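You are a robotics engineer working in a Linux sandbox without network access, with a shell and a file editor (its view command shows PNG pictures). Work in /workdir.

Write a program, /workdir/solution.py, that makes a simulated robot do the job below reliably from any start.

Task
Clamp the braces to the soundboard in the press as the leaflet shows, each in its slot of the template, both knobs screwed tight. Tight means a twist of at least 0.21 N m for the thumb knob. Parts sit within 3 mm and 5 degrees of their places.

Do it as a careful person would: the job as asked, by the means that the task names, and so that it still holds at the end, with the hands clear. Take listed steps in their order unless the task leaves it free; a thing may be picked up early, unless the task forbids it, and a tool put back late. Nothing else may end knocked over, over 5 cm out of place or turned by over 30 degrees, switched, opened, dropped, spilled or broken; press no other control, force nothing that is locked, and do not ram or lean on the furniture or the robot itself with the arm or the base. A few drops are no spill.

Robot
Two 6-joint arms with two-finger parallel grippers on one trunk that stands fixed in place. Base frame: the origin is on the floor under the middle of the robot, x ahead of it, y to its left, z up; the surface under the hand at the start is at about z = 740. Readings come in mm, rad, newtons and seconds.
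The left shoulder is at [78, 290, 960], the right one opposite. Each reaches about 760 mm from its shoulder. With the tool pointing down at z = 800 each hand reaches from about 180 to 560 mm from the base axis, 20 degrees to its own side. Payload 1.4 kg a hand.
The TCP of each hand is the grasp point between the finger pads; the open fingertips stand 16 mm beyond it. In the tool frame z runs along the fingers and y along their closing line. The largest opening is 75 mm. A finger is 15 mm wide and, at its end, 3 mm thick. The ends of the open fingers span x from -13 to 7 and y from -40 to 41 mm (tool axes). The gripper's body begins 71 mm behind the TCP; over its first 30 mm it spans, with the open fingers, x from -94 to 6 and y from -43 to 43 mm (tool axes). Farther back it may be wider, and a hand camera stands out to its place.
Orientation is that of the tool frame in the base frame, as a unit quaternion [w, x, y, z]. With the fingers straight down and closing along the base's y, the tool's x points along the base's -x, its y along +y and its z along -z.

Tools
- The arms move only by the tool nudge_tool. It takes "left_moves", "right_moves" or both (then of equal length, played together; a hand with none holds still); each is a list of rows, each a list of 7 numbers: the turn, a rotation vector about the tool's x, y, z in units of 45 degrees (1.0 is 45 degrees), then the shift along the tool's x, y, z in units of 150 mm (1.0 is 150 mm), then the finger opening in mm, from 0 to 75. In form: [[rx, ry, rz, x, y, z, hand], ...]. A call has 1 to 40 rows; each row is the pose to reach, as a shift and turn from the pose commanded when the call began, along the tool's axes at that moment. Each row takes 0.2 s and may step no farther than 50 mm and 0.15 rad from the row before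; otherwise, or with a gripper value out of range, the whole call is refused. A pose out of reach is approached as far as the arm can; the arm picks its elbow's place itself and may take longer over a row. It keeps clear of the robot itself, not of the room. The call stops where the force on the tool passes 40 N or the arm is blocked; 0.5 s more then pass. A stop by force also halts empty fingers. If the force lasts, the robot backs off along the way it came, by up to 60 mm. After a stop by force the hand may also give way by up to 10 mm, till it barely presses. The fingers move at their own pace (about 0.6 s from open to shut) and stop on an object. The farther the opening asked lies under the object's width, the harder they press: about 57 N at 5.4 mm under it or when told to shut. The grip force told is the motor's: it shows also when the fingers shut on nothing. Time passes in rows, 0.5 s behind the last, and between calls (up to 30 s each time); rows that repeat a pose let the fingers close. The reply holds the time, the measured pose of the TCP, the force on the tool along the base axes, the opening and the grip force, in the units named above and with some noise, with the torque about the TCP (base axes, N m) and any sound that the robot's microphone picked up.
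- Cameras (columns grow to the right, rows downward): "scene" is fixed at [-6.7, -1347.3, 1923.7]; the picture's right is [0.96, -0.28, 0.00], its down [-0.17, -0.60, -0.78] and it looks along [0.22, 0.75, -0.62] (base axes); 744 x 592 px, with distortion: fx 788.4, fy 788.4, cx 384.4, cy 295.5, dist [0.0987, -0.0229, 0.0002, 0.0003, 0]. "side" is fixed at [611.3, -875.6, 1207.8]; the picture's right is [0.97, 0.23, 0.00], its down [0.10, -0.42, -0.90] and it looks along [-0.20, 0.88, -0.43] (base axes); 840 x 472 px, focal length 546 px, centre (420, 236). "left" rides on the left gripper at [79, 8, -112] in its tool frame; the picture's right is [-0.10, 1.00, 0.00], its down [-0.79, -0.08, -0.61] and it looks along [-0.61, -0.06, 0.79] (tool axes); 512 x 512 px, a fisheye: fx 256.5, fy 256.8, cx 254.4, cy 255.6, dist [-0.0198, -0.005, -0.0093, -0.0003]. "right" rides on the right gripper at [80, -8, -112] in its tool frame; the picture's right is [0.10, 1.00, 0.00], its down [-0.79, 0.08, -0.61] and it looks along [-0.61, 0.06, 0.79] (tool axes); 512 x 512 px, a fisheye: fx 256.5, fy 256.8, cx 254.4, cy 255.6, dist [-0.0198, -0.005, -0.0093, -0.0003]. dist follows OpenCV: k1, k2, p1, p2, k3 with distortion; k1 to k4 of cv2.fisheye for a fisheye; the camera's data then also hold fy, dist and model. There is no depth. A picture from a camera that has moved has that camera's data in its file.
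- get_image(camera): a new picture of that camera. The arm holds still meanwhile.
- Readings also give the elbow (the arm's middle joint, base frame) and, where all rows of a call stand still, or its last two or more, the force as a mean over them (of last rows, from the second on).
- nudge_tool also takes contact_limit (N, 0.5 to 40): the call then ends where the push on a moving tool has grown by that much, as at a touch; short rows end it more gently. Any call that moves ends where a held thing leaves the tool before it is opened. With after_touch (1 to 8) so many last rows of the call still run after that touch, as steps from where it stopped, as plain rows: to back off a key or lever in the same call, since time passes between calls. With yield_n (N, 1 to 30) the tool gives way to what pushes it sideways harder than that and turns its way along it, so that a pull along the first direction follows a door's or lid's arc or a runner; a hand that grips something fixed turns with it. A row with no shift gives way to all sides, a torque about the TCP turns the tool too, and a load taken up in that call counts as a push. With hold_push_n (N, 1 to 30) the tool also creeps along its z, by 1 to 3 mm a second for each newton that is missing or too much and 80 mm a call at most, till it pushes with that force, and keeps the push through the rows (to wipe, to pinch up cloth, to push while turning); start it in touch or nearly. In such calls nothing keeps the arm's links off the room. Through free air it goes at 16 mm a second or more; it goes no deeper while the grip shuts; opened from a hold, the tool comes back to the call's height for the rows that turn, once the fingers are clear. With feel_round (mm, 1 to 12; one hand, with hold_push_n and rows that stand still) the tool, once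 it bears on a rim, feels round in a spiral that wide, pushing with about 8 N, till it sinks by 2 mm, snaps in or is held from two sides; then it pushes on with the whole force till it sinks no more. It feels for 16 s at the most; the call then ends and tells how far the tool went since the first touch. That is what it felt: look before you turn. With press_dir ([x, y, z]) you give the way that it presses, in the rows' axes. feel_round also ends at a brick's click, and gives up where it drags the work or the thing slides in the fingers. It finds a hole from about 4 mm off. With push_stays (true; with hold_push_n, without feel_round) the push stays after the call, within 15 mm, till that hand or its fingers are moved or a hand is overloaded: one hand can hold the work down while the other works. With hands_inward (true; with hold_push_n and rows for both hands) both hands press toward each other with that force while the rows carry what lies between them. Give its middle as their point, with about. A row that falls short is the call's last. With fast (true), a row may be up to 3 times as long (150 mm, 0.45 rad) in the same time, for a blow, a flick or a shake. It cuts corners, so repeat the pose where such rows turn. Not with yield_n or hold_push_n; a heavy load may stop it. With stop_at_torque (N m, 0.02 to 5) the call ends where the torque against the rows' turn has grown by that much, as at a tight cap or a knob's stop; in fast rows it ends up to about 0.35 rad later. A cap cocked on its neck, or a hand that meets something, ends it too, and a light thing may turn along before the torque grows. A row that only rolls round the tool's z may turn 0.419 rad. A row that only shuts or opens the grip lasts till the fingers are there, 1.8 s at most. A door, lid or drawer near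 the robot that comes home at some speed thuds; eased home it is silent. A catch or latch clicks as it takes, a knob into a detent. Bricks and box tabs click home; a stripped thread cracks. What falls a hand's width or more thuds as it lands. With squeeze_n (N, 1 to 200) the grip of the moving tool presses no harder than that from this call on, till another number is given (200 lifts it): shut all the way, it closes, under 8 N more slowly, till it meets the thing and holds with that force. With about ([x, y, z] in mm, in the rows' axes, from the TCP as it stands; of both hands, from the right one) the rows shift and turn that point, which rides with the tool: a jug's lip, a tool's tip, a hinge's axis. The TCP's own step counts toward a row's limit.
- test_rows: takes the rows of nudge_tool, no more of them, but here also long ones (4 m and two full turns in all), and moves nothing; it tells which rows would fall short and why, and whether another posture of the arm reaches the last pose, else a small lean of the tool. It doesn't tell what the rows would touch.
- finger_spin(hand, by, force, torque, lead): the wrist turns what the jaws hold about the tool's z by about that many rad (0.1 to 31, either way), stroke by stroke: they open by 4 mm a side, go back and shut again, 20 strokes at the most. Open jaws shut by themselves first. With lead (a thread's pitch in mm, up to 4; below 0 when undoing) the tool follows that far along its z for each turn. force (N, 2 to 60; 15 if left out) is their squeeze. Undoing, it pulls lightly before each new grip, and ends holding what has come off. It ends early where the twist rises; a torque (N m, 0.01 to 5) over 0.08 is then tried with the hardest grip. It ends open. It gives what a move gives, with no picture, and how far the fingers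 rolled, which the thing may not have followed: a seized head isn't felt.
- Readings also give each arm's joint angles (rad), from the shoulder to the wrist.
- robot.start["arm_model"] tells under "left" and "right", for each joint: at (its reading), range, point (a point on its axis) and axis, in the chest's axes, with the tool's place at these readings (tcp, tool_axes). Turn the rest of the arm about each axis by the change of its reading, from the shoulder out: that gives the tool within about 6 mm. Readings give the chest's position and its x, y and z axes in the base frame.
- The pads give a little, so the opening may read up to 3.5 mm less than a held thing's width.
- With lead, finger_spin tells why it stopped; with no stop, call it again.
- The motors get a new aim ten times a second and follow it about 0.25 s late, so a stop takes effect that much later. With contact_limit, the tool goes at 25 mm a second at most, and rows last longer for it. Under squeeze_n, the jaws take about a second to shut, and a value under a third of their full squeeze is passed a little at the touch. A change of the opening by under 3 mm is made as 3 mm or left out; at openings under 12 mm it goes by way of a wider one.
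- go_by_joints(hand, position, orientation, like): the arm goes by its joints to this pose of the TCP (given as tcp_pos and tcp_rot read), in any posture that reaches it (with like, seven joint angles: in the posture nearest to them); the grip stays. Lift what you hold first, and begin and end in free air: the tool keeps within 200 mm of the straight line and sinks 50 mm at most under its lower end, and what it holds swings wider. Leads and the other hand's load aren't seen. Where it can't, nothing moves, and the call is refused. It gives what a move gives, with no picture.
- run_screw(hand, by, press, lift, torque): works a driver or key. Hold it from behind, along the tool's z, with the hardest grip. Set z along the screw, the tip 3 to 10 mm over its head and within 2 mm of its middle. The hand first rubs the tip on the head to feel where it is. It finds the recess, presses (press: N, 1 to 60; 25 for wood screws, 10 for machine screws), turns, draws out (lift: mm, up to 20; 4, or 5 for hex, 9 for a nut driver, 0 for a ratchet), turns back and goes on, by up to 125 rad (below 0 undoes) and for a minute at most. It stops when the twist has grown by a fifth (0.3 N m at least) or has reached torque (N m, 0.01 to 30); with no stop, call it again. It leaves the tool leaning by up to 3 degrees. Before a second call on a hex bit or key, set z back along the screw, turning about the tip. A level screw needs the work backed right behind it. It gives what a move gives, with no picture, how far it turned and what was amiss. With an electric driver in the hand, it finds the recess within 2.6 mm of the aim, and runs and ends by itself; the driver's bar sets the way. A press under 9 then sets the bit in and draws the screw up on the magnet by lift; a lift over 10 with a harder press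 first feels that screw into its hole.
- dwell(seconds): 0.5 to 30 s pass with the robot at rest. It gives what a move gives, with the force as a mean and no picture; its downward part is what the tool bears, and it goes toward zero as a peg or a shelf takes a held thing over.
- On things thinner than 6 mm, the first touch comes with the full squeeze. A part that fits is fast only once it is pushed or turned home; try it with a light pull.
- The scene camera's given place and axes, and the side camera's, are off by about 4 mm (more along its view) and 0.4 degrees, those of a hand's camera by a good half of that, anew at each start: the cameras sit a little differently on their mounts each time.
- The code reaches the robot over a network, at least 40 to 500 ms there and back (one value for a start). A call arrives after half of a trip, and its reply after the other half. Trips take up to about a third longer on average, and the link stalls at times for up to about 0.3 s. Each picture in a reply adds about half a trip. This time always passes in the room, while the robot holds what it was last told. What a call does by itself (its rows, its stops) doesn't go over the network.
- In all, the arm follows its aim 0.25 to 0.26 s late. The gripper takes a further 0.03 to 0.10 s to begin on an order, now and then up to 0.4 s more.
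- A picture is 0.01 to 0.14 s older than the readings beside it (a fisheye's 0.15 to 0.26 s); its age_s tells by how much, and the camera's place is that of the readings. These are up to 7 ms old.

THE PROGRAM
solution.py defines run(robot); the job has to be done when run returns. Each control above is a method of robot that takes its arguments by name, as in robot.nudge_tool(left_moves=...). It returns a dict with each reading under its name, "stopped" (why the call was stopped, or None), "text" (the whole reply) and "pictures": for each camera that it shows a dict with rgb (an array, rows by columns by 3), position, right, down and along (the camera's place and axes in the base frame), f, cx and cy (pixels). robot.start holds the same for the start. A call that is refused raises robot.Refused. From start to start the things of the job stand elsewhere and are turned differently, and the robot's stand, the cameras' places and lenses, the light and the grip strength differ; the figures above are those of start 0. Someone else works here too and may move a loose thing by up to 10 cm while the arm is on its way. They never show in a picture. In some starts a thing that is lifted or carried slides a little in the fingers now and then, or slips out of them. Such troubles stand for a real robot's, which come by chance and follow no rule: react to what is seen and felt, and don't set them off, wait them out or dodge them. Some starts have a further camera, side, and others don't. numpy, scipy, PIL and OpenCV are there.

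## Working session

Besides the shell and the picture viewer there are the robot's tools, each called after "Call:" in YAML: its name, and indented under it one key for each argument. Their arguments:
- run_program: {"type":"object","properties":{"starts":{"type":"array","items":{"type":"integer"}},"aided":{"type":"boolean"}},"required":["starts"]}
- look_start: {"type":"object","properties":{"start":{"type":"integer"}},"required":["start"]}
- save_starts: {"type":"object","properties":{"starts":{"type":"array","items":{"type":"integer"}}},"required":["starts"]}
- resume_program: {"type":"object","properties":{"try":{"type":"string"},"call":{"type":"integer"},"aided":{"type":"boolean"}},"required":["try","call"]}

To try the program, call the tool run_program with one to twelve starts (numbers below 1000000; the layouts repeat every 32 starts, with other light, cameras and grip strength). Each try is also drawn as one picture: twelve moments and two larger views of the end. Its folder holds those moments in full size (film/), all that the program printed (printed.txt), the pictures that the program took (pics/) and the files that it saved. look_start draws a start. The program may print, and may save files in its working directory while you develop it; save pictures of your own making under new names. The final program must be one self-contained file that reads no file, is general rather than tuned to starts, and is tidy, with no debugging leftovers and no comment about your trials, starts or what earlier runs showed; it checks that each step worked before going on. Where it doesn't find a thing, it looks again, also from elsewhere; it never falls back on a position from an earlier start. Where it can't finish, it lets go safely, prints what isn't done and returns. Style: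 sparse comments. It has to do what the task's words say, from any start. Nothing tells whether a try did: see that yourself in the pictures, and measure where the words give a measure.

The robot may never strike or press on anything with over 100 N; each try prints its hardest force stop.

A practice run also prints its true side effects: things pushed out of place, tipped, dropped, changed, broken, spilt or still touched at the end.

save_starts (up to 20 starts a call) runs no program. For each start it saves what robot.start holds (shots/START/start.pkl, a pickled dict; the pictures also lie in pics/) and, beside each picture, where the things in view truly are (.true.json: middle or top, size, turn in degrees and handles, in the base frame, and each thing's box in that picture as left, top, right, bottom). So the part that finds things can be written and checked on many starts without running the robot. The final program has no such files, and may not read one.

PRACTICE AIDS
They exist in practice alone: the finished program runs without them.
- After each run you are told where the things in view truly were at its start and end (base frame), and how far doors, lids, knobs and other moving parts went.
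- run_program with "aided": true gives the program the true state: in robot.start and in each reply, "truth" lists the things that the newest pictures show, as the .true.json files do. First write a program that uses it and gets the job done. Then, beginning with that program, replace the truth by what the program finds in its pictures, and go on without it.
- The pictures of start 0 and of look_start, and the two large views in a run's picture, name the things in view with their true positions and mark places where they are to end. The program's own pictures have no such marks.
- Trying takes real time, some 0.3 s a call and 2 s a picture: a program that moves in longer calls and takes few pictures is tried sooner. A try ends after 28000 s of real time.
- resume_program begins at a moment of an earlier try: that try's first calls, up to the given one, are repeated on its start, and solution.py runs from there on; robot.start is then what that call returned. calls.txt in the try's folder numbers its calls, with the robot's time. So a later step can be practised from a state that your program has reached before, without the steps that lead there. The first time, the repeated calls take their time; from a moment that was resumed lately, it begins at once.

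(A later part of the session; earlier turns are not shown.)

```bash
cd /workdir && cat src/e_find.py src/f_bench.py
```

```text
# Finding things

def table_green(pic):
    img = pic.img[pic.free > 0]
    green = img[(img[:, 1] > 1.12 * img[:, 0]) & (img[:, 1] > 1.05 * img[:, 2])]
    return np.median(green, 0) if len(green) > 300 else np.array([55.0, 85.0, 60.0])


def ramp(value, middle, half):
    return np.clip((value - middle) / half, -1, 1)


def orange(img, green):
    return ramp((img[..., 0] - img[..., 1]) / (img[..., 0] + img[..., 1] + 30), .24, .06)


def wooden(img, green):
    return np.minimum(ramp((img[..., 0] - img[..., 1]) / green[1], .12, .12), -orange(img, green))


def stencil(shape, yaw, cell):
    """Weights that like the shape's colour within its outline and dislike it around and in its holes."""
    half = int((np.linalg.norm(shape.outline, axis=1).max() + 16) / cell)

    def filled(polys):
        mask = np.zeros((2 * half + 1,) * 2, np.uint8)
        cv2.fillPoly(mask, [np.round((p @ rz(yaw)[:2, :2].T / cell + half) * 8).astype(np.int32) for p in polys], 1, shift=3)
        return mask

    body, holes = filled([shape.outline]), filled(shape.holes)
    around = cv2.dilate(body, np.ones((7, 7), np.uint8)) - body
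    return sum(k * m.astype(np.float32) / max(1, m.sum()) for k, m in ((.5, body - holes), (-.35, around), (-.15, holes)))


def guesses(pic, shape, z, cue, count=4, cell=4.0):
    """The most likely level poses of a large thing that stands at height z."""
    xs, ys = np.arange(100, 900, cell), np.arange(-760, 760, cell)
    img, seen = pic.ortho(shift(z=z + shape.top), xs, ys)
    votes = (cue(img, table_green(pic)) * seen).astype(np.float32)
    found = []
    for yaw in np.arange(0, 360, 6) * DEG:
        _, score, _, (i, j) = cv2.minMaxLoc(cv2.filter2D(votes, -1, stencil(shape, yaw, cell), borderType=cv2.BORDER_CONSTANT))
        found.append((score, flat(xs[i], ys[j], z, yaw)))
    best = []
    for score, X in sorted(found, key=lambda f: -f[0]):
        if score > .3 and all(apart(X, B) > 25 or abs(yaw_of(inv(B) @ X)) > 20 * DEG for B in best):
            best.append(X)
    return best[:count]


def fit_at(pic, edges, X, doubt):
    """Fits edges near the pose X in the room; the fit's X is the pose as this arm's model sees it."""
    fit = Fit(pic, edges, inv(pic.T) @ X, doubt + carried(pic.cov, inv(X)))
    fit.X = pic.T @ fit.C
    return fit


def on_table(move, turn, height=.3):
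    return spread(np.array([.1, .1, turn]), np.array([move, move, height]))


def levelled(X, z):
    return flat(X[0, 3], X[1, 3], z, yaw_of(X))


def search(pic, shape, z, cue):
    fits = [fit_at(pic, shape.edges, X, on_table(5, 3)) for X in guesses(pic, shape, z, cue)]
    fits = [f for f in fits if f.share > .55 and f.good > .25 * len(shape.edges.P) / 2]
    return max(fits, key=lambda f: f.good * f.share, default=None)


# Redness and blueness of the things, as logarithms against the mat's colour.
PALETTE = {'mat': [(0, 0), (.06, -.08)], 'knob': [(.24, .17)], 'holder': [(.45, .12), (.56, .04)], 'template': [(1.15, -.9)],
           'cross brace': [(.38, -.12), (.46, -.27)], 'fan brace': [(.62, -.23), (.69, -.38), (.78, -.6)],
           'tail block': [(.8, -.05), (.92, -.18), (1.02, -.35)]}


def stuff(pic):
    """For each name in the palette, the pixels that have its colour."""
    img = np.log((cv2.GaussianBlur(pic.img, (0, 0), .9) + 4) / (table_green(pic) + 4)).astype(np.float32)
    red, blue = img[..., 0] - img[..., 1], img[..., 2] - img[..., 1]
    gaps = np.array([np.min([(red - r) ** 2 + (blue - b) ** 2 for r, b in hues], 0) for hues in PALETTE.values()])
    nearest = gaps.argmin(0)
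    masks = {name: (nearest == k).astype(np.uint8) for k, name in enumerate(PALETTE)}
    masks['knob'] &= img[..., 1] < 0
    return masks


def moments(pic, mask, z):
    """Level pose, length and width of a patch that is taken to lie at height z."""
    P = pic.on_plane(cv2.findNonZero(mask), z)[:, :2]
    spreads, axes = np.linalg.eigh(np.cov(P.T))
    return flat(*P.mean(0), z, np.arctan2(axes[1, 1], axes[0, 1])), *np.sqrt(12 * np.abs(spreads[::-1]))


def patches(pic, mask):
    mask = cv2.morphologyEx(cv2.morphologyEx(mask, cv2.MORPH_OPEN, np.ones((3, 3))), cv2.MORPH_CLOSE, np.ones((5, 5)))
    count, labels, stats, _ = cv2.connectedComponentsWithStats(mask & pic.free, connectivity=4)
    return [(labels == k).astype(np.uint8) for k in range(1, count) if 50 < stats[k, 4] < 20000]


def judged(pic, masks, shape, fit):
    """Gives a fit its merit: how well the shape's colour fills its silhouette and ends there, and how its top's edges agree."""
    body = pic.shadow(shape.lumps, fit.C)
    inner, rim, outer = (op(body, np.ones((k, k))) & pic.free for op, k in ((cv2.erode, 3), (cv2.dilate, 5), (cv2.dilate, 11)))
    fit.shape, fit.merit, around = shape, 0.0, outer - rim
    if fit.good >= 15 and inner.sum() > 20:
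        filled, spilt = ((masks[shape.name] & part).sum() / inner.sum() for part in (inner, around))
        top = fit.hits[shape.edges.P[fit.seen, 2] > shape.top - .1]
        fit.merit = (.55 * filled + .35 * top.sum() / max(1, len(top)) + .1 * fit.share - 1.5 * spilt) * (.35 + .65 * (body & pic.free).sum() / body.sum())
        ground = masks['mat'] if shape is KNOB else masks['mat'] | masks['holder']
        fit.merit *= min(1, .3 + (ground & around).sum() / max(1, around.sum()))
    return fit


def fit_patch(pic, masks, shape, patch):
    """Fits a small part, on the mat or in the holder, to a patch of its colour."""
    around = cv2.dilate(patch, np.ones((9, 9)))
    in_holder = shape.name in SIZES and (around & masks['holder']).sum() > 1.5 * (around & masks['mat']).sum()
    z, doubt = (TABLE + 4, 1.2) if in_holder else (TABLE, .4)
    goal = moments(pic, patch, z + shape.top / 2)[0]
    X = levelled(goal, z)
    for _ in range(3):
        body = pic.shadow(shape.lumps, inv(pic.T) @ X) & pic.free
        if body.sum() > 20:
            now = moments(pic, body, z + shape.top / 2)[0]
            turn = (yaw_of(goal) - yaw_of(now) + np.pi / 2) % np.pi - np.pi / 2
            X = shift(*goal[:3, 3] - now[:3, 3]) @ X @ flat(yaw=turn * (shape is not KNOB))
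    return judged(pic, masks, shape, fit_at(pic, shape.edges, X, on_table(1.5, 2, doubt)))


def find_small(pic, masks):
    fits = []
    for name in [KNOB.name, *SIZES]:
        for patch in patches(pic, masks[name]):
            X, length, width = moments(pic, patch, TABLE + 10)
            if X[0, 3] > 170 and np.linalg.norm(pic.T[:3, 3] - X[:3, 3]) < 480 and width < 55:
                fits += [fit_patch(pic, masks, s, patch) for s in SMALL if s.name == name and .45 < length / np.ptp(s.outline[:, 0]) < 1.9]
    kept = []
    for fit in sorted(fits, key=lambda f: -f.merit):
        if fit.merit > .55 and all(apart(fit.X, k.X) > 14 for k in kept):
            kept.append(fit)
    return kept


# The bench

class Thing:
    def __init__(self, shape, X, trust=1.0):
        self.shape, self.X, self.trust = shape, X, trust

    def boxes(self):
        B = self.shape.boxes
        centres = apply(self.X, np.c_[B[:, :2], B[:, 4]])
        return np.c_[centres[:, :2], np.full(len(B), yaw_of(self.X)), B[:, 2:4], centres[:, 2]]


MAP_X, MAP_Y = np.arange(200, 800, 4.0), np.arange(-700, 700, 4.0)
PLINTH = np.array([[0, 0, 0, 180, 400, 890]])


def clearance(points, boxes, floor=TABLE):
    """The least distance of points from the floor and from upright boxes (x, y, yaw, half length, half width, top)."""
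    d = points[:, None, :2] - boxes[:, :2]
    c, s = np.cos(boxes[:, 2]), np.sin(boxes[:, 2])
    outside = np.stack([np.abs(d[..., 0] * c + d[..., 1] * s) - boxes[:, 3], np.abs(d[..., 1] * c - d[..., 0] * s) - boxes[:, 4], points[:, 2:] - boxes[:, 5]])
    gap = np.linalg.norm(np.maximum(outside, 0), axis=0) + np.minimum(outside.max(0), 0)
    return min(gap.min(initial=1e3), points[:, 2].min() - floor)


def hand_points(opening):
    return np.vstack(finger_lumps(opening) + BODY + [CAMERA])


def bearing(hand, point):
    return np.arctan2(point[1] - SHOULDER[hand][1], point[0] - SHOULDER[hand][0])


class Bench:
    """What is known of the table, and how the arms get about and look at it."""

    def __init__(self, robot):
        self.arms = {hand: Arm(robot, hand) for hand in SIDE}
        self.things, self.stack, self.views, self.press, self.busy = [], [], [], None, None
        self.models = [arm.model for arm in self.arms.values()]
        self.mat = np.zeros((len(MAP_Y), len(MAP_X)), bool)

    def boxes(self, but=()):
        return np.vstack([PLINTH] + [t.boxes() for t in self.things if t not in but])

    def arm(self, hand):
        """The arm that is to work now; the other one makes room."""
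        if self.busy not in (None, hand):
            self.park(self.arms[self.busy])
        self.busy = hand
        return self.arms[hand]

    def park(self, arm):
        side = SIDE[arm.hand]
        self.travel(arm, arm.model.solve(pose(pointing(side * 45 * DEG), (270, side * 510, 940))))

    def travel(self, arm, q, pace=1.0):
        """Goes to joint angles by a way that is high enough."""
        points = hand_points(arm.opening)
        if arm.held:
            points = np.vstack([points, apply(arm.held.X, np.vstack(arm.held.shape.lumps)[::3])])
        boxes, floor = self.boxes(), TABLE + (35 if self.press else 80)

        def above(q, lift):
            return arm.model.solve(shift(z=lift) @ arm.model.tool(q)) if lift else q

        def room(q):
            return clearance(apply(arm.model.tool(q), points), boxes, floor)

        ends = [next((above(end, lift) for lift in range(0, 160, 10) if room(above(end, lift)) > 22), end) for end in (arm.q, q)]
        for lift in range(0, 150, 20):
            a, b = above(ends[0], lift), above(ends[1], lift)
            if min(room(between) for between in np.linspace(a, b, 3 + int(np.abs(a - b).max() / .08))) > 18:
                break
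        path, last = [], arm.q
        for q in (ends[0], a, b, ends[1], q):
            if np.abs(q - last).max() > 1e-4:
                way = np.sign(q - last) * (np.abs(q - last) > .5 * DEG)
                path.append(arm.led(q, way))
                last = q
        arm.send(path + path[-1:] * 2 + [arm.led(last)], pace)

    def view(self, arm, point, far=330.0, tilt=0.0, turn=0.0, lean=0.0):
        """Takes a picture of a point from that far off; angles in degrees from the arm's own direction."""
        heading = bearing(arm.hand, point)
        for angle in np.arange(tilt, 50, 5):
            R = pointing(heading, angle * DEG, lean * DEG) @ rz(-turn * DEG)
            T = pose(R, point - R @ (MOUNT[arm.hand][:3, 3] + far * np.array([-.17, 0, .985])))
            q, spare = joints(arm.hand, T)
            if spare > 10 and q[3] < Q_MAX[3] and clearance(apply(T, hand_points(75)), PLINTH) > 25:
                break
        self.travel(arm, arm.model.solve(T))
        return arm.look()

    def learn(self, pic, fit, z=None):
        self.views.append((pic.hand, pic.q, fit, z))
        self.press.X = calibrate({hand: arm.model for hand, arm in self.arms.items()}, self.views, self.press.X)
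        self.arms[pic.hand].place_camera(pic)
        fit.X = pic.T @ fit.C

    def find(self, arm, shape, z, cue, places):
        for place in places:
            pic = self.view(arm, np.array([*place, z]), 350, 10)
            fit = search(pic, shape, z, cue)
            if fit:
                return pic, fit
        raise Trouble(f'the {shape.name} is not to be seen')

    def find_press(self):
        """Finds the press, and calibrates both arms on views of it."""
        for arm in self.arms.values():
            arm.anchor()
            self.park(arm)
        for hand, side in SIDE.items():
            arm = self.arm(hand)
            places = [(x, y * side) for y in (30, 200, -130) for x in (520, 400, 620)]
            pic, fit = self.find(arm, PRESS, TABLE + 24, wooden, ([self.press.X[:2, 3]] if self.press else []) + places)
            if not self.press:
                self.press = Thing(PRESS, levelled(fit.X, TABLE + 24))
                self.things.append(self.press)
            self.learn(pic, fit)
            for far, tilt, turn, lean, y in ((270, 5, -65, 0, 0), (240, 25, -25, 18, -30), (250, 0, 0, 0, 80), (240, 30, 30, -18, 0), (270, 5, 65, 0, 30)):
                pic = self.view(arm, self.press.X[:3, 3] + [0, y * side, 0], far, tilt, turn, lean)
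                fit = fit_at(pic, PRESS.edges, self.press.X, on_table(1, .3))
                if fit.share > .7 and fit.good > 150:
                    self.learn(pic, fit)

    def uncovered(self, pic, things, grow=2):
        arm = self.arms[pic.hand]
        for thing in things:
            C = inv(arm.model.eye()) @ thing.X if thing is arm.held else inv(pic.T) @ thing.X
            pic = pic.without(pic.shadow(thing.shape.lumps, C, grow))
        return pic

    def loose(self, name=None):
        return [t for t in self.things if t.shape in SMALL and t not in self.stack and name in (None, t.shape.name)]

    def scan(self, arm, point, far=290.0, tilt=0.0, turn=0.0):
        """Looks at a place for free mat and for small parts; gives those that it sees."""
        pic = self.view(arm, np.array([*point[:2], TABLE + 8]), far, tilt, turn)
        masks = stuff(pic)
        self.mat |= pic.without(1 - masks['mat']).ortho(shift(z=TABLE), MAP_X, MAP_Y)[1]
        pic = self.uncovered(pic, [t for t in self.things if t not in self.loose()], 3)
        found = []
        for fit in find_small(pic, masks):
            thing = Thing(fit.shape, fit.X, fit.merit - np.linalg.norm(fit.C[:3, 3]) / 2500)
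            rivals = [t for t in self.loose() if apart(t.X, thing.X) < 22]
            if all(t.trust < thing.trust for t in rivals):
                self.things = [t for t in self.things if t not in rivals] + [thing]
                found.append(thing)
        return found

    def spots(self, thing):
        """Poses on the free mat where a small part could be put down."""
        room = cv2.distanceTransform(self.mat.astype(np.uint8), cv2.DIST_L2, 5) * 4
        half, boxes, spots = np.ptp(thing.shape.outline[:, 0]) / 2, self.boxes([thing]), []
        for x, y in itertools.product(MAP_X[15:110:8], MAP_Y[25:-25:8]):
            for yaw in np.arange(0, 360 if half > 17 else 60, 20) * DEG:
                P = apply(flat(x, y, TABLE + 5, yaw), np.linspace((-half, 0, 0), (half, 0, 0), 5))
                if room[((P[:, 1] - MAP_Y[0]) / 4).astype(int), ((P[:, 0] - MAP_X[0]) / 4).astype(int)].min() > 26 and clearance(P, boxes, 0) > 26:
                    spots.append(flat(x, y, TABLE, yaw))
        return spots
```

```bash
cd /workdir && cat src/g_plan.py src/h_hands.py src/i_job.py
```

```text
# Grasps

class Grasp:
    """A tool pose G in a thing's frame, with the fingertips over a point and down to the height low."""

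    def __init__(self, point, low, heading, tilt, span, slack, cost=0.0):
        R = pointing(heading, tilt * DEG)
        p = np.array([*point, 0.0]) - R @ [2, 0, 14]
        p[2] = low - min((R @ [x, 0, 16])[2] for x in (-3, 7))
        self.G, self.span, self.opening, self.tilt = pose(R, p), span, min(75.0, span + slack), tilt
        self.low, self.proud = low, max(0.0, .8 - low)
        self.cost = cost + (tilt / (38 if tilt > 0 else 18)) ** 2


def pinches(point, closing, span, low, slack, cost=0.0, tilts=range(-20, 51, 5)):
    return [Grasp(point, low, closing + way * 90 * DEG, tilt, span, slack, cost) for way in (1, -1) for tilt in tilts]


def board_grasps():
    """From the sound hole to the outline, where the two edges are near enough to parallel."""
    centre, grasps = SOUND_HOLE.mean(0), []
    out = resample(guitar(), .5)[0] - centre
    for angle, cost in ((20, .3), (30, .2), (40, 0), (50, .3), (100, .1), (105, .1)):
        far = np.linalg.norm(out[np.abs(np.arctan2(out[:, 1], out[:, 0]) - angle * DEG).argmin()])
        for a in (angle * DEG, -angle * DEG):
            grasps += pinches(centre + rz(a)[:2, 0] * (far + 22.9) / 2, a, far - 22.9, -6.5, 9, cost)
    return grasps


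def template_grasps():
    grasps = pinches((76, 0), 0, 14, .8, 7, 1.2)
    for side in (1, -1):
        grasps += pinches((46, side * 41.5), 90 * DEG, 37, .8, 14, .2)
        grasps += [g for x in (-25, -45, -62) for g in pinches((x, side * 32), 90 * DEG, 55.8, -2, 7, .5)]
        grasps += pinches((102.5, side * 25), 0, 19, -2, 7, 1.2)
    return grasps


def wood_grasps(shape):
    length, width = np.ptp(shape.outline, axis=0)
    low = 8.5 if shape.top > 10 else 1.5
    grasps = [g for x in np.linspace(-1, 1, 5) * (length / 2 - 14) for g in pinches((x, 0), 90 * DEG, width, low, 14, (x / 30) ** 2)]
    grasps += pinches((0, 0), 0, length, low, 14, 1.0 if length > 50 else .2) if length < 70 else []
    for grasp in grasps:
        grasp.cost += (grasp.tilt / 42) ** 4
    return grasps


BOARD.grasps, TEMPLATE.grasps = board_grasps(), template_grasps()
CAUL.grasps = [g for x in (-45, -20, 0, 20, 45) for g in pinches((x, 0), 90 * DEG, 22, 14, 20, (x / 35) ** 2)]
KNOB.grasps = [g for a in range(0, 180, 15) for g in pinches((0, 0), a * DEG, 30, 6, 18)]
for wood in [*UPRIGHT.values(), *LYING.values()]:
    wood.grasps = wood_grasps(wood)


def strain(model, T):
    """How awkward tool poses (any leading axes) are for an arm; infinite where it cannot take them."""
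    q, spare = joints(model.hand, inv(model.base()) @ T)
    q = q - model.terms(np.array([0, .9, 1.0, .8, 1.57, 0])) @ model.par[6:-6]
    room = np.delete(np.minimum(q - Q_MIN, Q_MAX - q), 2, -1).min(-1) / DEG
    cost = (38 / (np.maximum(spare, 0) + 10)) ** 2 + (7 / (np.maximum(room, 0) + 2)) ** 2
    return np.where((spare > 3) & (room > 2) & (q[..., 2] < 2.8), cost, np.inf)


def hand_clear(T, opening, boxes):
    fingers, bulk = apply(T, np.vstack(finger_lumps(opening))), apply(T, np.vstack(BODY + [CAMERA]))
    return clearance(fingers, boxes) > .4 and clearance(bulk, boxes) > 6


class Move:
    """One hand takes a thing by a grasp and puts it down at a pose."""

    def __init__(self, cost, hand, grasp, to):
        self.cost, self.hand, self.grasp, self.to = cost, hand, grasp, to


def efforts(models, grasps, poses, rise):
    """The strain of coming down by rise, by arm, pose of the thing and grasp."""
    T = np.array(poses)[:, None] @ np.array([g.G for g in grasps])
    return np.array([np.maximum(strain(model, T), strain(model, shift(z=rise) @ T)) for model in models])


def best_move(models, grasps, X, targets, boxes, rise=25.0, care=.5):
    """The easiest way to bring a thing from X to one of the targets; None if there is none."""
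    costs = care * (efforts(models, grasps, targets, rise) + [g.cost for g in grasps]) + .5 * efforts(models, grasps, [X], 25)
    clear = {}
    for index in np.argsort(costs, axis=None)[:600]:
        m, t, g = np.unravel_index(index, costs.shape)
        grasp = grasps[g]
        if not np.isfinite(costs[m, t, g]):
            break
        if g not in clear:
            clear[g] = hand_clear(X @ grasp.G, grasp.opening, boxes)
        if clear[g] and hand_clear(shift(z=grasp.proud) @ targets[t] @ grasp.G, min(grasp.opening, grasp.span + 7), boxes):
            return Move(costs[m, t, g], models[m].hand, grasp, targets[t])
    return None


def best_detour(models, grasps, X, spots, targets, boxes, rise):
    """The first of two moves that lead to a target by way of one of the spots, with the cost of both."""
    own, stay = np.array([g.cost for g in grasps]), efforts(models, grasps, spots, 25)
    first = .5 * (own + stay + efforts(models, grasps, [X], 25)).min((0, 2))
    second = (own + .5 * stay + efforts(models, grasps, targets, rise).min(1, keepdims=True)).min((0, 2))
    moves = []
    for s in np.argsort(first + np.minimum(second, 50))[:10]:
        there = best_move(models, grasps, X, [spots[s]], boxes)
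        on = there and best_move(models, grasps, spots[s], targets, boxes, rise, 1.0)
        if there:
            there.cost += on.cost if on else 50
            moves.append(there)
    return min(moves, key=lambda m: m.cost, default=None)


# Taking and putting

class Moved(Trouble):
    """A thing is not where it was seen."""


class Hands(Bench):
    """Takes things up and puts them down. A held thing's X is its pose in the tool's frame."""

    def sight(self, arm, thing):
        pic = self.uncovered(arm.look(), [t for t in self.things if t is not thing and t.X[2, 3] + t.shape.top > thing.X[2, 3] + thing.shape.top - 1])
        fit = fit_at(pic, thing.shape.edges, thing.X, on_table(1.5, 1, .6))
        if fit.share < .45 or fit.good < 20:
            raise Moved(f'the {thing.shape.name} is not where it was')
        thing.X = fit.X

    def take(self, arm, thing, grasp):
        small = thing.shape in SMALL
        arm.opening = min(75.0, grasp.opening + 25 * small)
        self.travel(arm, arm.model.solve(shift(z=30 + small * max(10, grasp.tilt)) @ thing.X @ grasp.G))
        self.sight(arm, thing)
        goal = thing.X @ grasp.G
        over = shift(z=thing.shape.top - grasp.low + 4) @ goal
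        arm.opening = grasp.opening
        arm.follow(arm.line(over), .4)
        arm.settle(over, 1.0, (.4, .4, .5, 1, 1, .3))
        arm.follow(arm.line(goal), .25)
        arm.settle(goal, 1.1, tries=3)
        held = inv(arm.tool()) @ thing.X
        arm.grip(0, squeeze_n=thing.shape.squeeze)
        if not -4.5 < arm.width - grasp.span < 3:
            arm.grip(grasp.opening)
            arm.follow(arm.line(shift(z=40) @ goal), .4)
            raise Moved(f'the fingers missed the {thing.shape.name}')
        self.things.remove(thing)
        miss = untwist(held @ grasp.G @ shift(z=12)) - [0, 0, 0, 0, 0, 12]
        arm.held, thing.grasp = thing, grasp
        thing.X = thing.usual = shift(z=12) @ twist(miss * [0, 1, 0, 1, 0, 1]) @ shift(z=-12) @ inv(grasp.G)
        arm.follow(arm.line(shift(z=25) @ arm.tool()), .3)
        self.feel(arm, arm.look(), spread(np.array([.8, .7, .8]), .5) if small else spread(2, 1.5))
        thing.usual = thing.X

    def feel(self, arm, pic, doubt):
        """Finds how the held thing sits in the fingers; it is taken to sit as usual unless it has clearly shifted."""
        thing, eye = arm.held, arm.model.eye()
        if arm.width < thing.grasp.span - 5:
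            raise Slipped(f'the {thing.shape.name} slipped out of the fingers')
        edges = thing.shape.edges.coloured((0, 0, 0))
        fit = Fit(pic, edges, inv(eye) @ thing.usual, carried(doubt, inv(thing.usual)))
        if fit.share < .75:
            wide = Fit(pic, edges, inv(eye) @ thing.usual, carried(spread(np.array([1, 5, 1]), np.array([2.5, .5, 2.5])), inv(thing.usual)))
            if wide.share > fit.share + .15:
                fit, thing.usual = wide, eye @ wide.C
        thing.X = eye @ fit.C
        if thing.shape not in SMALL:
            thing.usual = thing.X

    def put(self, arm, X):
        goal = X @ inv(arm.held.X)
        self.travel(arm, arm.model.solve(shift(z=14) @ goal))
        arm.settle(shift(z=7) @ goal, 1.2)
        arm.follow(arm.line(shift(z=-1) @ goal), .2, False)
        self.let_go(arm, X, 10)

    def let_go(self, arm, X, slack):
        arm.relax()
        thing, arm.held = arm.held, None
        thing.X = X
        self.things.append(thing)
        arm.grip(min(thing.grasp.opening, thing.grasp.span + slack))
        arm.follow(arm.line(shift(z=25) @ arm.tool()), .25)

    def misfit(self, arm, entry, keys, hover):
        """How far two key points of the held thing would miss their entry when dipped by the shoulder, with the derivative."""
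        P, J, turn = arm.motion(apply(arm.held.X, keys))
        error = apply(entry, keys) - P
        arc = J[:, :2, 1] / J[:, 2:, 1]
        along, across = entry[:2, 0], entry[:2, 1]
        roll = rvec(entry[:3, :3] @ (arm.tool() @ arm.held.X)[:3, :3].T) @ entry[:3, 0]
        table = np.concatenate([(error + UP * hover)[..., None], J], 2)
        side = np.concatenate([error[:, :2, None], J[:, :2]], 2) - arc[..., None] * np.concatenate([error[:, 2:, None], J[:, 2:]], 2)
        rows = np.vstack([along @ side.mean(0), across @ side, .2 * table[:, 2].mean(0), .15 * (table[0, 2] - table[1, 2]), .12 / DEG * np.r_[roll, entry[:3, 0] @ turn]])
        rows[3:, 0] -= np.clip(rows[3:, 0], -.2, .2)
        return rows[:, 0], rows[:, 1:]

    def over(self, arm, base, doubt=.7):
        """Looks at the held thing and the thing under it; gives the latter's pose."""
        pic = self.uncovered(arm.look(), [t for t in self.stack if t.shape in SMALL and arm.held.shape in SMALL])
        self.feel(arm, pic, spread(doubt, doubt) * (.15 if arm.held.shape in SMALL else 1))
        cover = [t for t in self.stack if t.X[2, 3] + t.shape.top > base.X[2, 3] + base.shape.top + 1]
        return fit_at(self.uncovered(pic, [arm.held] + cover), base.shape.edges, base.X, on_table(.5, .2)).X

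    def heights(self, arm, level, keys):
        return apply(inv(level) @ arm.tool() @ arm.held.X, keys)[:, 2]

    def align(self, arm, base, mouth, keys):
        """Hovers so that a dip takes the held thing's key points to mouth, in the base's frame; gives the base's pose."""
        for look in range(4):
            seen = self.over(arm, base)
            if look == 3 or np.linalg.norm(self.misfit(arm, seen @ mouth, keys, 4)[0]) < .75:
                return seen
            arm.mend(lambda: self.misfit(arm, seen @ mouth, keys, 4), .45, 7)

    def onto_studs(self, arm, turn):
        mouth = shift(z=STUD_TOP) @ turn
        self.travel(arm, arm.model.solve(self.press.X @ shift(z=9) @ mouth @ inv(arm.held.X)))
        for trial in [(0, 0), (0, 0), (.5, 0), (0, .5), (-.5, 0), (0, -.5), (0, 0), (.7, .7), (-.7, -.7), (.7, -.7), (-.7, .7)]:
            press = self.align(arm, self.press, mouth @ shift(*trial), HOLES)
            arm.follow([arm.dipped(arm.q, self.heights(arm, press @ mouth, HOLES).mean() + 7)], .2, False)
            press = self.over(arm, self.press, 1.5)
            heights = self.heights(arm, press @ mouth, HOLES)
            if heights.max() < -1.7:
                return press
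            arm.follow([arm.dipped(arm.q, heights.min() - 4.5)], .2, False)
        raise Trouble(f'the {arm.held.shape.name} does not go onto the studs')

    def rub(self, arm, seat, offsets, enough):
        """Strokes the held thing to these offsets from its seat, bearing down lightly, till it is low enough."""
        for offset in offsets:
            now = inv(seat) @ arm.tool() @ arm.held.X
            if now[2, 3] < enough:
                return True
            stops = np.linspace(np.r_[now[:2, 3], now[2, 3] - 2], np.r_[offset, now[2, 3] - 4], 5)
            arm.follow([arm.model.solve(seat @ shift(*stop) @ inv(arm.held.X)) for stop in stops], .2, False)
        return (inv(seat) @ arm.tool() @ arm.held.X)[2, 3] < enough

    def into_slot(self, arm, template, slot):
        thing = arm.held
        ends, mouth = np.array([(.5, 0, 0), (-.5, 0, 0)]) * SIZES[thing.shape.name][0], shift(z=TEMPLATE.top) @ slot
        ahead, aside = np.eye(2) if abs(thing.X[1, 0]) < .5 else np.eye(2)[::-1]
        self.travel(arm, arm.model.solve(template.X @ shift(z=9) @ mouth @ inv(thing.X)))
        for trial in (0, 0, .8, -.8, 0, 1.5, -1.5):
            seat = self.align(arm, template, mouth @ shift(*aside * trial), ends) @ slot
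            arm.follow([arm.dipped(arm.q, self.heights(arm, seat, ends).mean() - 2)], .2, False)
            if self.rub(arm, seat, np.outer([4, -4, 6, -6], ahead) + aside * trial, 4.8):
                self.rub(arm, seat, [4 * (a * ahead + b * aside) for a, b in ((0, 1), (0, -1), (1, 0), (-1, 0), (1, 1), (-1, -1), (0, 0))], -.7)
                if self.heights(arm, self.over(arm, template, 1.5) @ slot, ends).max() < 5:
                    return
            arm.follow(arm.line(seat @ shift(z=TEMPLATE.top + 5) @ inv(thing.X)), .2, False)
        raise Trouble(f'the {thing.shape.name} does not go into its slot')

    def slide_down(self, arm, turn, press, z):
        """Lowers a plate along the studs, working it to and fro where their shanks begin."""
        def way(*stops):
            return [arm.model.solve(press @ shift(*stop) @ inv(arm.held.X)) for stop in stops]

        press = press @ turn
        arm.follow(arm.line(press @ shift(z=SHANK_TOP - 4.5) @ inv(arm.held.X), 8), .2, False)
        for angle in (0, 0, .5, -.5, 0, 1, -1, 0, 1.5, 0):
            press = self.over(arm, self.press, 1.5) @ turn
            holes = apply(inv(press) @ arm.tool() @ arm.held.X, HOLES)
            caught = self.heights(arm, press, HOLES) > SHANK_TOP - 2.2
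            if not caught.any():
                break
            swing = -6.5 * rz(angle)[:2, :2] @ unit((holes - HOLES)[caught, :2].mean(0) + 1e-3)
            arm.follow(way(*[(*(swing * s), SHANK_TOP - 2 - k / 3) for k, s in enumerate((0, .5, 1, 0, -.5, -1, 0, .5, 1, 0))]), .2, False)
        if z < SHANK_TOP - 8:
            arm.follow(arm.line(press @ shift(z=z) @ inv(arm.held.X), 8), .2, False)


# The job

HALF_TURN = flat(yaw=np.pi)


class Job(Hands):

    def nearer(self, point):
        return self.arm('left' if point[1] > 0 else 'right')

    def survey(self):
        x, y = self.press.X[:2, 3]
        self.plates = {}
        for hand, shape, cue in (('right', TEMPLATE, orange), ('left', BOARD, wooden)):
            places = [(x + ahead, y + SIDE[hand] * aside) for aside in (280, 420) for ahead in (-70, -200, 50)]
            pic, fit = self.find(self.arm(hand), shape, TABLE + 24, cue, places)
            self.learn(pic, fit, TABLE + 24)
            self.plates[shape] = Thing(shape, levelled(fit.X, TABLE + 24))
            self.things += [self.plates[shape], Thing(REST, levelled(fit.X, TABLE))]
        pic, fit = self.find(self.nearer((x, y)), CAUL, TABLE, wooden, [(x - 185, y), (x - 185, y + 80), (x - 185, y - 80)])
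        self.plates[CAUL] = Thing(CAUL, levelled(fit.X, TABLE))
        self.things.append(self.plates[CAUL])

    def look_for(self, name, count):
        side = 1 if name == KNOB.name else -1
        for y in (250, 500, 50, -250, -500):
            for x in (330, 500, 670)[::1 if y % 100 else -1]:
                if sum(t.trust > .62 for t in self.loose(name)) < count:
                    self.scan(self.nearer((x, y * side)), (x, y * side))
        if not self.loose(name):
            raise Trouble(f'no {name} is to be seen')

    def inspect(self, thing):
        """Takes a close look at a small part; gives it as it is now seen."""
        self.things.remove(thing)
        for turn in (0, 40):
            near = [t for t in self.scan(self.nearer(thing.X[:3, 3]), thing.X[:3, 3], 200, 0, turn) if t.shape.name == thing.shape.name]
            if near:
                return min(near, key=lambda t: apart(t.X, thing.X))
        raise Moved(f'the {thing.shape.name} is not where it was')

    def fetch(self, thing, targets, rise):
        """Takes a thing by a grasp that suits one of the targets, putting it down on the way where that helps."""
        for stops in range(4):
            args = self.models, thing.shape.grasps, thing.X
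            move = direct = best_move(*args, targets, self.boxes([thing]), rise, 1.0)
            if not direct or direct.cost > 3 + 2 * stops:
                spots = [thing.X @ shift(-30)] if thing.shape is BOARD else self.spots(thing) if thing.shape in SMALL else []
                detour = spots and best_detour(*args, spots, targets, self.boxes([thing]), rise)
                if detour and (not direct or detour.cost + 1 + 2 * stops < direct.cost):
                    move = detour
            if not move:
                break
            arm = self.arm(move.hand)
            self.take(arm, thing, move.grasp)
            if move is direct:
                return arm, move.to
            self.put(arm, move.to)
        raise Trouble(f'the {thing.shape.name} cannot be reached')

    def lay_plate(self, shape, z):
        thing, home = self.plates[shape], self.press.X @ shift(z=z)
        arm, X = self.fetch(thing, [home] + [home @ HALF_TURN] * (shape is CAUL), STUD_TOP + 8 - z)
        turn = inv(home) @ X
        press = self.onto_studs(arm, turn)
        self.slide_down(arm, turn, press, z + thing.grasp.proud)
        self.let_go(arm, X, 9)
        self.stack.append(thing)

    def set_brace(self, name, slot):
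        template = self.plates[TEMPLATE]
        targets = [template.X @ slot, template.X @ slot @ HALF_TURN]
        self.look_for(name, len(SLOTS[name]) - sum(t.shape.name == name for t in self.stack))

        def cost(thing):
            move = best_move(self.models, thing.shape.grasps, thing.X, targets, self.boxes([thing]), 20, 1.0)
            return (move.cost if move else 20) + 5 * (thing.trust < .62) + 30 * (thing.shape is not UPRIGHT[name])

        thing = self.inspect(min(self.loose(name), key=cost))
        arm, X = self.fetch(thing, targets, 20)
        self.into_slot(arm, template, inv(template.X) @ X)
        self.let_go(arm, X, 8)
        self.stack.append(thing)
```

```bash
cd /workdir && cat dev/hook.py dev/x4.py dev/x5.py dev/x6.py dev/load.py dev/lay.py dev/det.py dev/e.py
```

```text
import pickle, time, os, copy, traceback
np.set_printoptions(precision=2, suppress=True, linewidth=170)
REC = {'pics': [], 'calls': [], 'notes': []}
_look, _note = Arm.look, Arm.note
NOW = {'t': 0.0, 'call': 0, 'reply': None}


def say(*a):
    with open('log.txt', 'a') as f:
        print(f"[{NOW['t']:.0f}s c{NOW['call']} p{len(REC['pics']) - 1}]", *a, file=f)


def look_(self):
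    pic = _look(self)
    REC['pics'].append(dict(hand=self.hand, q=pic.q, T=pic.T, cov=pic.cov, width=self.width, mount=self.model.mount, eye=self.model.eye(),
                            f=pic.f, c=pic.c, k=pic.k, t=NOW['t'], call=NOW['call'], fits=[], truth=NOW.get('truth')))
    pic.rec = REC['pics'][-1]
    return pic


def note_(self, reply):
    _note(self, reply)
    NOW['t'], NOW['reply'] = reply['t'], reply
    REC['calls'].append((self.hand, reply['t'], self.q.copy(), getattr(self, 'aim', self.q).copy(), self.width, reply[self.hand + '_force'], reply[self.hand + '_ft_torque'], NOW['call'], self.model.tool(self.q)))
    for line in reply.get('text', '').split('\n'):
        if 'sound' in line or 'heard' in line:
            say(line)


Arm.look, Arm.note = look_, note_
_fit = Fit.__init__


def fit_(self, pic, E, guess, cov, reach=None):
    _fit(self, pic, E, guess, cov, reach)
    if hasattr(pic, 'rec'):
        pic.rec['fits'].append(dict(E=len(E.P), top=round(float(E.P[:, 2].max()), 1), guess=guess, cov=cov, C=self.C, good=self.good, share=self.share))


Fit.__init__ = fit_


class Counted:
    def __init__(self, robot):
        self.robot, self.start, self.Refused = robot, robot.start, robot.Refused

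    def __getattr__(self, name):
        f = getattr(self.robot, name)

        def call(**kw):
            r = f(**kw)
            NOW['call'] += 1
            if 'truth' in r:
                NOW['truth'] = r['truth']
            return r
        return call


def dump():
    pickle.dump(REC, open('rec.pkl', 'wb'))


def freeze(o, memo):
    if isinstance(o, Shape):
        return ('@shape', o.name, o.top)
    if isinstance(o, Counted):
        return ('@robot',)
    if isinstance(o, (list, tuple)):
        return type(o)(freeze(v, memo) for v in o)
    if isinstance(o, dict):
        return {freeze(k, memo): freeze(v, memo) for k, v in o.items()}
    if type(o).__name__ in globals() and hasattr(o, '__dict__'):
        if id(o) in memo:
            return ('@ref', id(o))
        memo.add(id(o))
        return ('@obj', id(o), type(o).__name__, freeze(o.__dict__, memo))
    return o


def thaw(o, memo, robot):
    if isinstance(o, tuple) and o and isinstance(o[0], str) and o[0][:1] == '@':
        if o[0] == '@shape':
            return next(s for s in [v for v in globals().values() if isinstance(v, Shape)] + [*UPRIGHT.values(), *LYING.values()] if (s.name, s.top) == o[1:])
        if o[0] == '@robot':
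            return robot
        if o[0] == '@ref':
            return memo[o[1]]
        memo[o[1]] = new = object.__new__(globals()[o[2]])
        new.__dict__.update(thaw(o[3], memo, robot))
        return new
    if isinstance(o, (list, tuple)):
        return type(o)(thaw(v, memo, robot) for v in o)
    if isinstance(o, dict):
        return {thaw(k, memo, robot): thaw(v, memo, robot) for k, v in o.items()}
    return o


def checkpoint(b, name):
    pickle.dump((NOW['call'], freeze(b, set())), open(f'ck_{name}.pkl', 'wb'))
    say('checkpoint', name)


def restored(robot, cls):
    robot = Counted(robot)
    if 'STATE' not in globals():
        return cls(robot), True
    import base64, zlib
    NOW['call'], state = pickle.loads(zlib.decompress(base64.b64decode(STATE)))
    b = thaw(state, {}, robot)
    b.__class__ = cls
    return b, False


_send = Arm.send
REC['sends'] = []


def send_(self, aims, pace=1.0, **options):
    before, aim = self.q.copy(), self.aim.copy()
    try:
        return _send(self, aims, pace, **options)
    finally:
        r = NOW['reply']
        REC['sends'].append(dict(hand=self.hand, q0=before, aim0=aim, aims=np.clip(aims, Q_MIN, Q_MAX), q=self.q.copy(), pace=pace, call=NOW['call'], t=NOW['t'],
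                                 held=self.held.shape.name if self.held else None, F=r[self.hand + '_force'], M=r[self.hand + '_ft_torque'], opt=options))


Arm.send = send_


def traced(cls, name, after):
    f = getattr(cls, name)

    def g(self, *a, **k):
        c = NOW['call']
        r = f(self, *a, **k)
        after(self, r, NOW['call'] - c, *a, **k)
        return r
    setattr(cls, name, g)


def _heights(self, r, n, arm, level, keys):
    say('   keys', (apply(inv(level) @ arm.tool() @ arm.held.X, keys) - keys).ravel(), 'shares', [round(f['share'], 2) for f in REC['pics'][-1]['fits']])


traced(Hands, 'heights', _heights)
traced(Arm, 'mend', lambda self, r, n, measure, within, tries: within < .6 and say('   mend', n, measure()[0]))
traced(Hands, 'take', lambda self, r, n, arm, thing, grasp: say('took', thing.shape.name, arm.hand, 'tilt', grasp.tilt, apply(grasp.G, [2, 0, 14]), 'span', round(grasp.span, 1), 'width', round(arm.width, 1), 'calls', n))

traced(Bench, 'scan', lambda self, r, n, arm, point, *a, **k: say('scan', np.round(point[:2]), [f"{t.shape.name[:4]}{t.shape.top}@{t.X[0, 3]:.0f},{t.X[1, 3]:.0f} {t.trust:.2f}" for t in r]))

_rub = Hands.rub


def rub_(self, arm, seat, offsets, enough):
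    out = []
    for o in offsets:
        r = _rub(self, arm, seat, [o], enough)
        out.append(str((inv(seat) @ arm.tool() @ arm.held.X)[:3, 3].round(1)))
        if r:
            break
    say('   rub', r, *out)
    return r


Hands.rub = rub_


def run(robot):
    b, fresh = restored(robot, Job)
    steps = [('press', b.find_press), ('survey', b.survey), ('board', lambda: b.lay_plate(BOARD, 0)), ('template', lambda: b.lay_plate(TEMPLATE, 2))]
    steps += [(f'{name[:3]}{k}', lambda name=name, slot=slot: b.set_brace(name, slot)) for name in SLOTS for k, slot in enumerate(SLOTS[name])]
    steps += [('caul', lambda: b.lay_plate(CAUL, 18))]
    for t in b.things:
        t.usual = t.X
    try:
        for k, (name, step) in enumerate(steps):
            if k >= getattr(b, 'done', 0):
                step()
                b.done = k + 1
                checkpoint(b, name)
        b.arms[b.busy].look()
        b.look_for(KNOB.name, 2)
        for t in b.loose(KNOB.name):
            for far, tilt in ((150, 0), (150, 40)):
                b.view(b.nearer(t.X[:3, 3]), t.X[:3, 3], far, tilt)
        checkpoint(b, 'knobs')
    except Exception:
        say(traceback.format_exc()[-900:])
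    finally:
        dump()


def run(robot):
    b, fresh = restored(robot, Job)
    try:
        for k in range(3):
            try:
                b.lay_plate(CAUL, 18)
                break
            except Trouble as e:
                say(e)
                arm = b.arms[b.busy]
                if arm.width > 10:
                    raise
                thing, arm.held = arm.held, None
                pic, fit = b.find(arm, CAUL, TABLE, wooden, [arm.tool()[:2, 3]])
                thing.X = levelled(fit.X, TABLE)
                b.things.append(thing)
        checkpoint(b, 'caul')
        arm = b.arm('left')
        arm.opening = 75
        for far, tilt in ((200, 0), (150, 40)):
            b.view(arm, (b.press.X @ shift(STUD, 0, 30))[:3, 3], far, tilt)
        b.look_for(KNOB.name, 2)
        for t in b.loose(KNOB.name):
            for far, tilt in ((150, 0), (150, 45)):
                b.view(b.nearer(t.X[:3, 3]), t.X[:3, 3], far, tilt)
        checkpoint(b, 'knobs')
    except Exception:
        say(traceback.format_exc()[-500:])
    finally:
        dump()


def knob_truth():
    return [(t['centre'], t['yaw'], t['tilt']) for t in NOW.get('truth') or [] if ('knob' in t['name'] or 'press' in t['name']) and t['centre'][2] > 760]


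def run(robot):
    b, fresh = restored(robot, Job)
    try:
        arm = b.arm('left')
        stud = shift(*apply(b.press.X, (STUD, 0, 28)))
        g = Grasp((0, 0), 4, 0, 20, 30, 14)
        h = bearing('left', stud[:3, 3])
        def at(a):
            return stud @ flat(0, 0, 0, h + a * DEG) @ g.G
        arm.follow(arm.line(at(75)), .3)
        arm.settle(at(75), 1.0)
        arm.look()
        arm.grip(0, squeeze_n=15)
        last = 75
        for a in [45, 15, -5, -15, -25, -30, -35, -40, -44, -48, -52, -56, -60, -64, -68, -72]:
            path = [arm.model.solve(at(x)) for x in np.linspace(last, a, 4)]
            way = np.sign(path[-1] - path[0])
            arm.send([arm.led(q, way) for q in path[1:]] + [arm.led(path[-1], way)] * 3, .4)
            last = a
            r = NOW['reply']
            T = inv(stud) @ arm.tool() @ inv(g.G)
            arm.look()
            F, M = np.array(r['left_force']), np.array(r['left_ft_torque'])
            Mz = M[2] + np.cross(arm.tool()[:3, 3] - stud[:3, 3], F)[2] / 1000
            say(a, 'w', arm.width, T[:3, 3], round((yaw_of(T) - h) / DEG, 1), [t[1] for t in knob_truth()], F, M, f'Mz {Mz:.2f}', (arm.aim - arm.q) / DEG)
            if Mz > .6:
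                break
        say(knob_truth())
        b.arms['left'].relax()
        arm.grip(g.opening)
        arm.look()
        say(knob_truth())
    except Exception:
        say(traceback.format_exc()[-500:])
    finally:
        dump()
exec(open('/workdir/dev/e.py').read().replace('__file__','"/workdir/dev/e.py"'))
def load(run):
    R=pickle.load(open(f'/workdir/runs/{run}/rec.pkl','rb'))
    files=[f for f in sorted(glob.glob(f'/workdir/runs/{run}/pics/*.png'),key=lambda f:int(os.path.basename(f).split('_')[0])) if not os.path.basename(f).startswith('000') and ('left' in f or 'right' in f)]
    def get(i):
        m=R['pics'][i]
        f=files[i-len(R['pics'])]
        pic=Picture(dict(rgb=cv2.imread(f)[...,::-1],f=m['f'][0],fy=m['f'][1],cx=m['c'][0],cy=m['c'][1],dist=m['k']))
        pic.T,pic.cov,pic.q,pic.hand,pic.meta=m['T'],m['cov'],m['q'],m['hand'],m
        return pic.without(pic.shadow(finger_lumps(m['width'])+BODY,inv(m['mount']),2))
    return R,get
def truth(start):
    out={}
    for f in glob.glob(f'/workdir/shots/{start%32}/pics/*.true.json'):
        d=json.load(open(f))
        for t in (d['things'] if isinstance(d,dict) and 'things' in d else d):
            out[json.dumps({k:v for k,v in t.items() if 'box' not in k},sort_keys=True)]=t
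    return list(out.values())
def crop(pic,items,uv,half=40,k=3,gain=1.5,label='',mask=False):
    im=draw(pic,items,k,gain,mask); im=np.pad(im,((half*k,half*k),(half*k,half*k),(0,0)))
    x,y=(np.clip(511-np.round(uv),0,511)*k).astype(int); im=im[y:y+2*half*k,x:x+2*half*k].copy()
    cv2.putText(im,label,(2,12),0,.42,(255,255,0),1)
    return im
def shapes_by_len():
    return {len(s.edges.P):s for s in [PRESS,BOARD,TEMPLATE,CAUL,KNOB,*LYING.values(),*UPRIGHT.values()]}
def shown(get,i,k=2,only=None,gain=1.4):
    pic=get(i); S=shapes_by_len()
    return draw(pic,[(S[f['E']].edges.coloured((0,0,0)),f['C']) for f in pic.meta['fits'] if f['E'] in S and (only is None or S[f['E']] in only)],k,gain,label=str(i))
def calls(R,a,b,X=None):
    for c in R['calls']:
        if a<=c[7]<=b:
            T=c[8] if X is None else inv(X)@c[8]
            print(c[7],f'{c[1]:.1f}',apply(T,[2,0,14]).round(1),f'w{c[4]:.1f}','F',np.array(c[5]),'M',np.array(c[6]),'lag',((c[3]-c[2])/DEG).round(1))
def held_view(run,ids,half=60,k=4,both=False):
    R,get=load(run); S=shapes_by_len(); out=[]
    for i in ids:
        pic=get(i); F=pic.meta['fits']
        items=[(S[f['E']].edges.coloured((0,0,0)),f['C']) for f in F]
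        out.append(crop(pic,items if both else items[:1],pic.lens(F[0]['C'][None,:3,3])[0],half,k,1.4,f'{run[4:]} {i}'))
    return out
exec(open('/workdir/dev/load.py').read())
def layout(s):
    L={}
    for t in truth(s): L.setdefault(t['name'],{})[tuple(t['centre'])]=t
    L={k:list(v.values()) for k,v in L.items()}
    P={4:(585,40),7:(485,-60),8:(585,-10),9:(535,40),16:(535,-10),13:(585,-10)}
    p=L['press base'][0]['centre'][:2] if 'press base' in L else P[s%32]
    out={'press':flat(*p,764,90*DEG)}
    for k,n in (('spruce soundboard','board'),('orange template','template')):
        t=L[k][0]; out[n]=flat(*t['centre'][:2],764,(t['yaw']+180)*DEG)
    t=L['clear caul'][0]; out['caul']=flat(*t['centre'][:2],740,t['yaw']*DEG)
    out['small']=[(k,flat(*t['centre'][:2],t['foot_top_z'][0],t['yaw']*DEG),t['tilt']) for k in ('cross brace','fan brace','tail block','thumb knob') for t in L[k]]
    t=L['brace holder'][0]; out['holder']=flat(*t['centre'][:2],740,(t['yaw']+90)*DEG)
    return out
exec(open('/workdir/dev/load.py').read())
RUNS=[os.path.basename(r) for r in sorted(glob.glob('/workdir/runs/007_*'))]
def true_small(s):
    out=[]
    for t in truth(s):
        n=t['name']; z=t['foot_top_z'][0]; h=t['foot_top_z'][1]-z
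        if n=='thumb knob': sh=KNOB
        elif n in SIZES: sh=UPRIGHT[n] if h>12 else LYING[n]
        else: continue
        out.append((sh,flat(*t['centre'][:2],z,t['yaw']*DEG)))
    return out
import os,pickle,glob,json,time,copy
_root=os.path.dirname(os.path.dirname(os.path.abspath(__file__)))
for _f in sorted(glob.glob(_root+'/src/*.py')): exec(compile(open(_f).read(),_f,'exec'))
exec(open(_root+'/dev/plot.py').read())
np.set_printoptions(precision=2,suppress=True,linewidth=170)
def grid(ims,cols,out,size=None):
    ims=[np.clip(i,0,255).astype(np.uint8) for i in ims]
    if size: ims=[cv2.resize(i,size,interpolation=cv2.INTER_AREA if size[0]<i.shape[1] else cv2.INTER_CUBIC) for i in ims]
    h,w=max(i.shape[0] for i in ims),max(i.shape[1] for i in ims); rows=(len(ims)+cols-1)//cols
    W=np.zeros((rows*h,cols*w,3),np.uint8)
    for k,i in enumerate(ims): W[(k//cols)*h:(k//cols)*h+i.shape[0],(k%cols)*w:(k%cols)*w+i.shape[1]]=i
    cv2.imwrite(out,W[...,::-1])
def draw(pic,items,k=2,gain=1.4,mask=False,label=''):
    im=pic.img*gain
    if mask: im=im*(.6+.4*pic.free[...,None])+(1-pic.free[...,None])*[0,0,50]
    im=cv2.resize(np.clip(im,0,255).astype(np.uint8),None,fx=k,fy=k,interpolation=cv2.INTER_CUBIC)
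    for E,C in items:
        idx,uv,n,J=locate(pic,E,C)
        if not len(idx): continue
        off,st=find_edges(pic,uv,n,E.w[idx],E.kind[idx]==2,2)
        for p,o,f in zip(uv,off,st>3):
            cv2.circle(im,tuple(int(round(v*4)) for v in (p+.5)*k-.5),3,(0,255,0) if f and abs(o)<.8 else (255,0,255),-1,cv2.LINE_AA,2)
    im=im[::-1,::-1].copy()
    if label: cv2.putText(im,label,(5,18),0,.55,(255,255,0),2)
    return im
```

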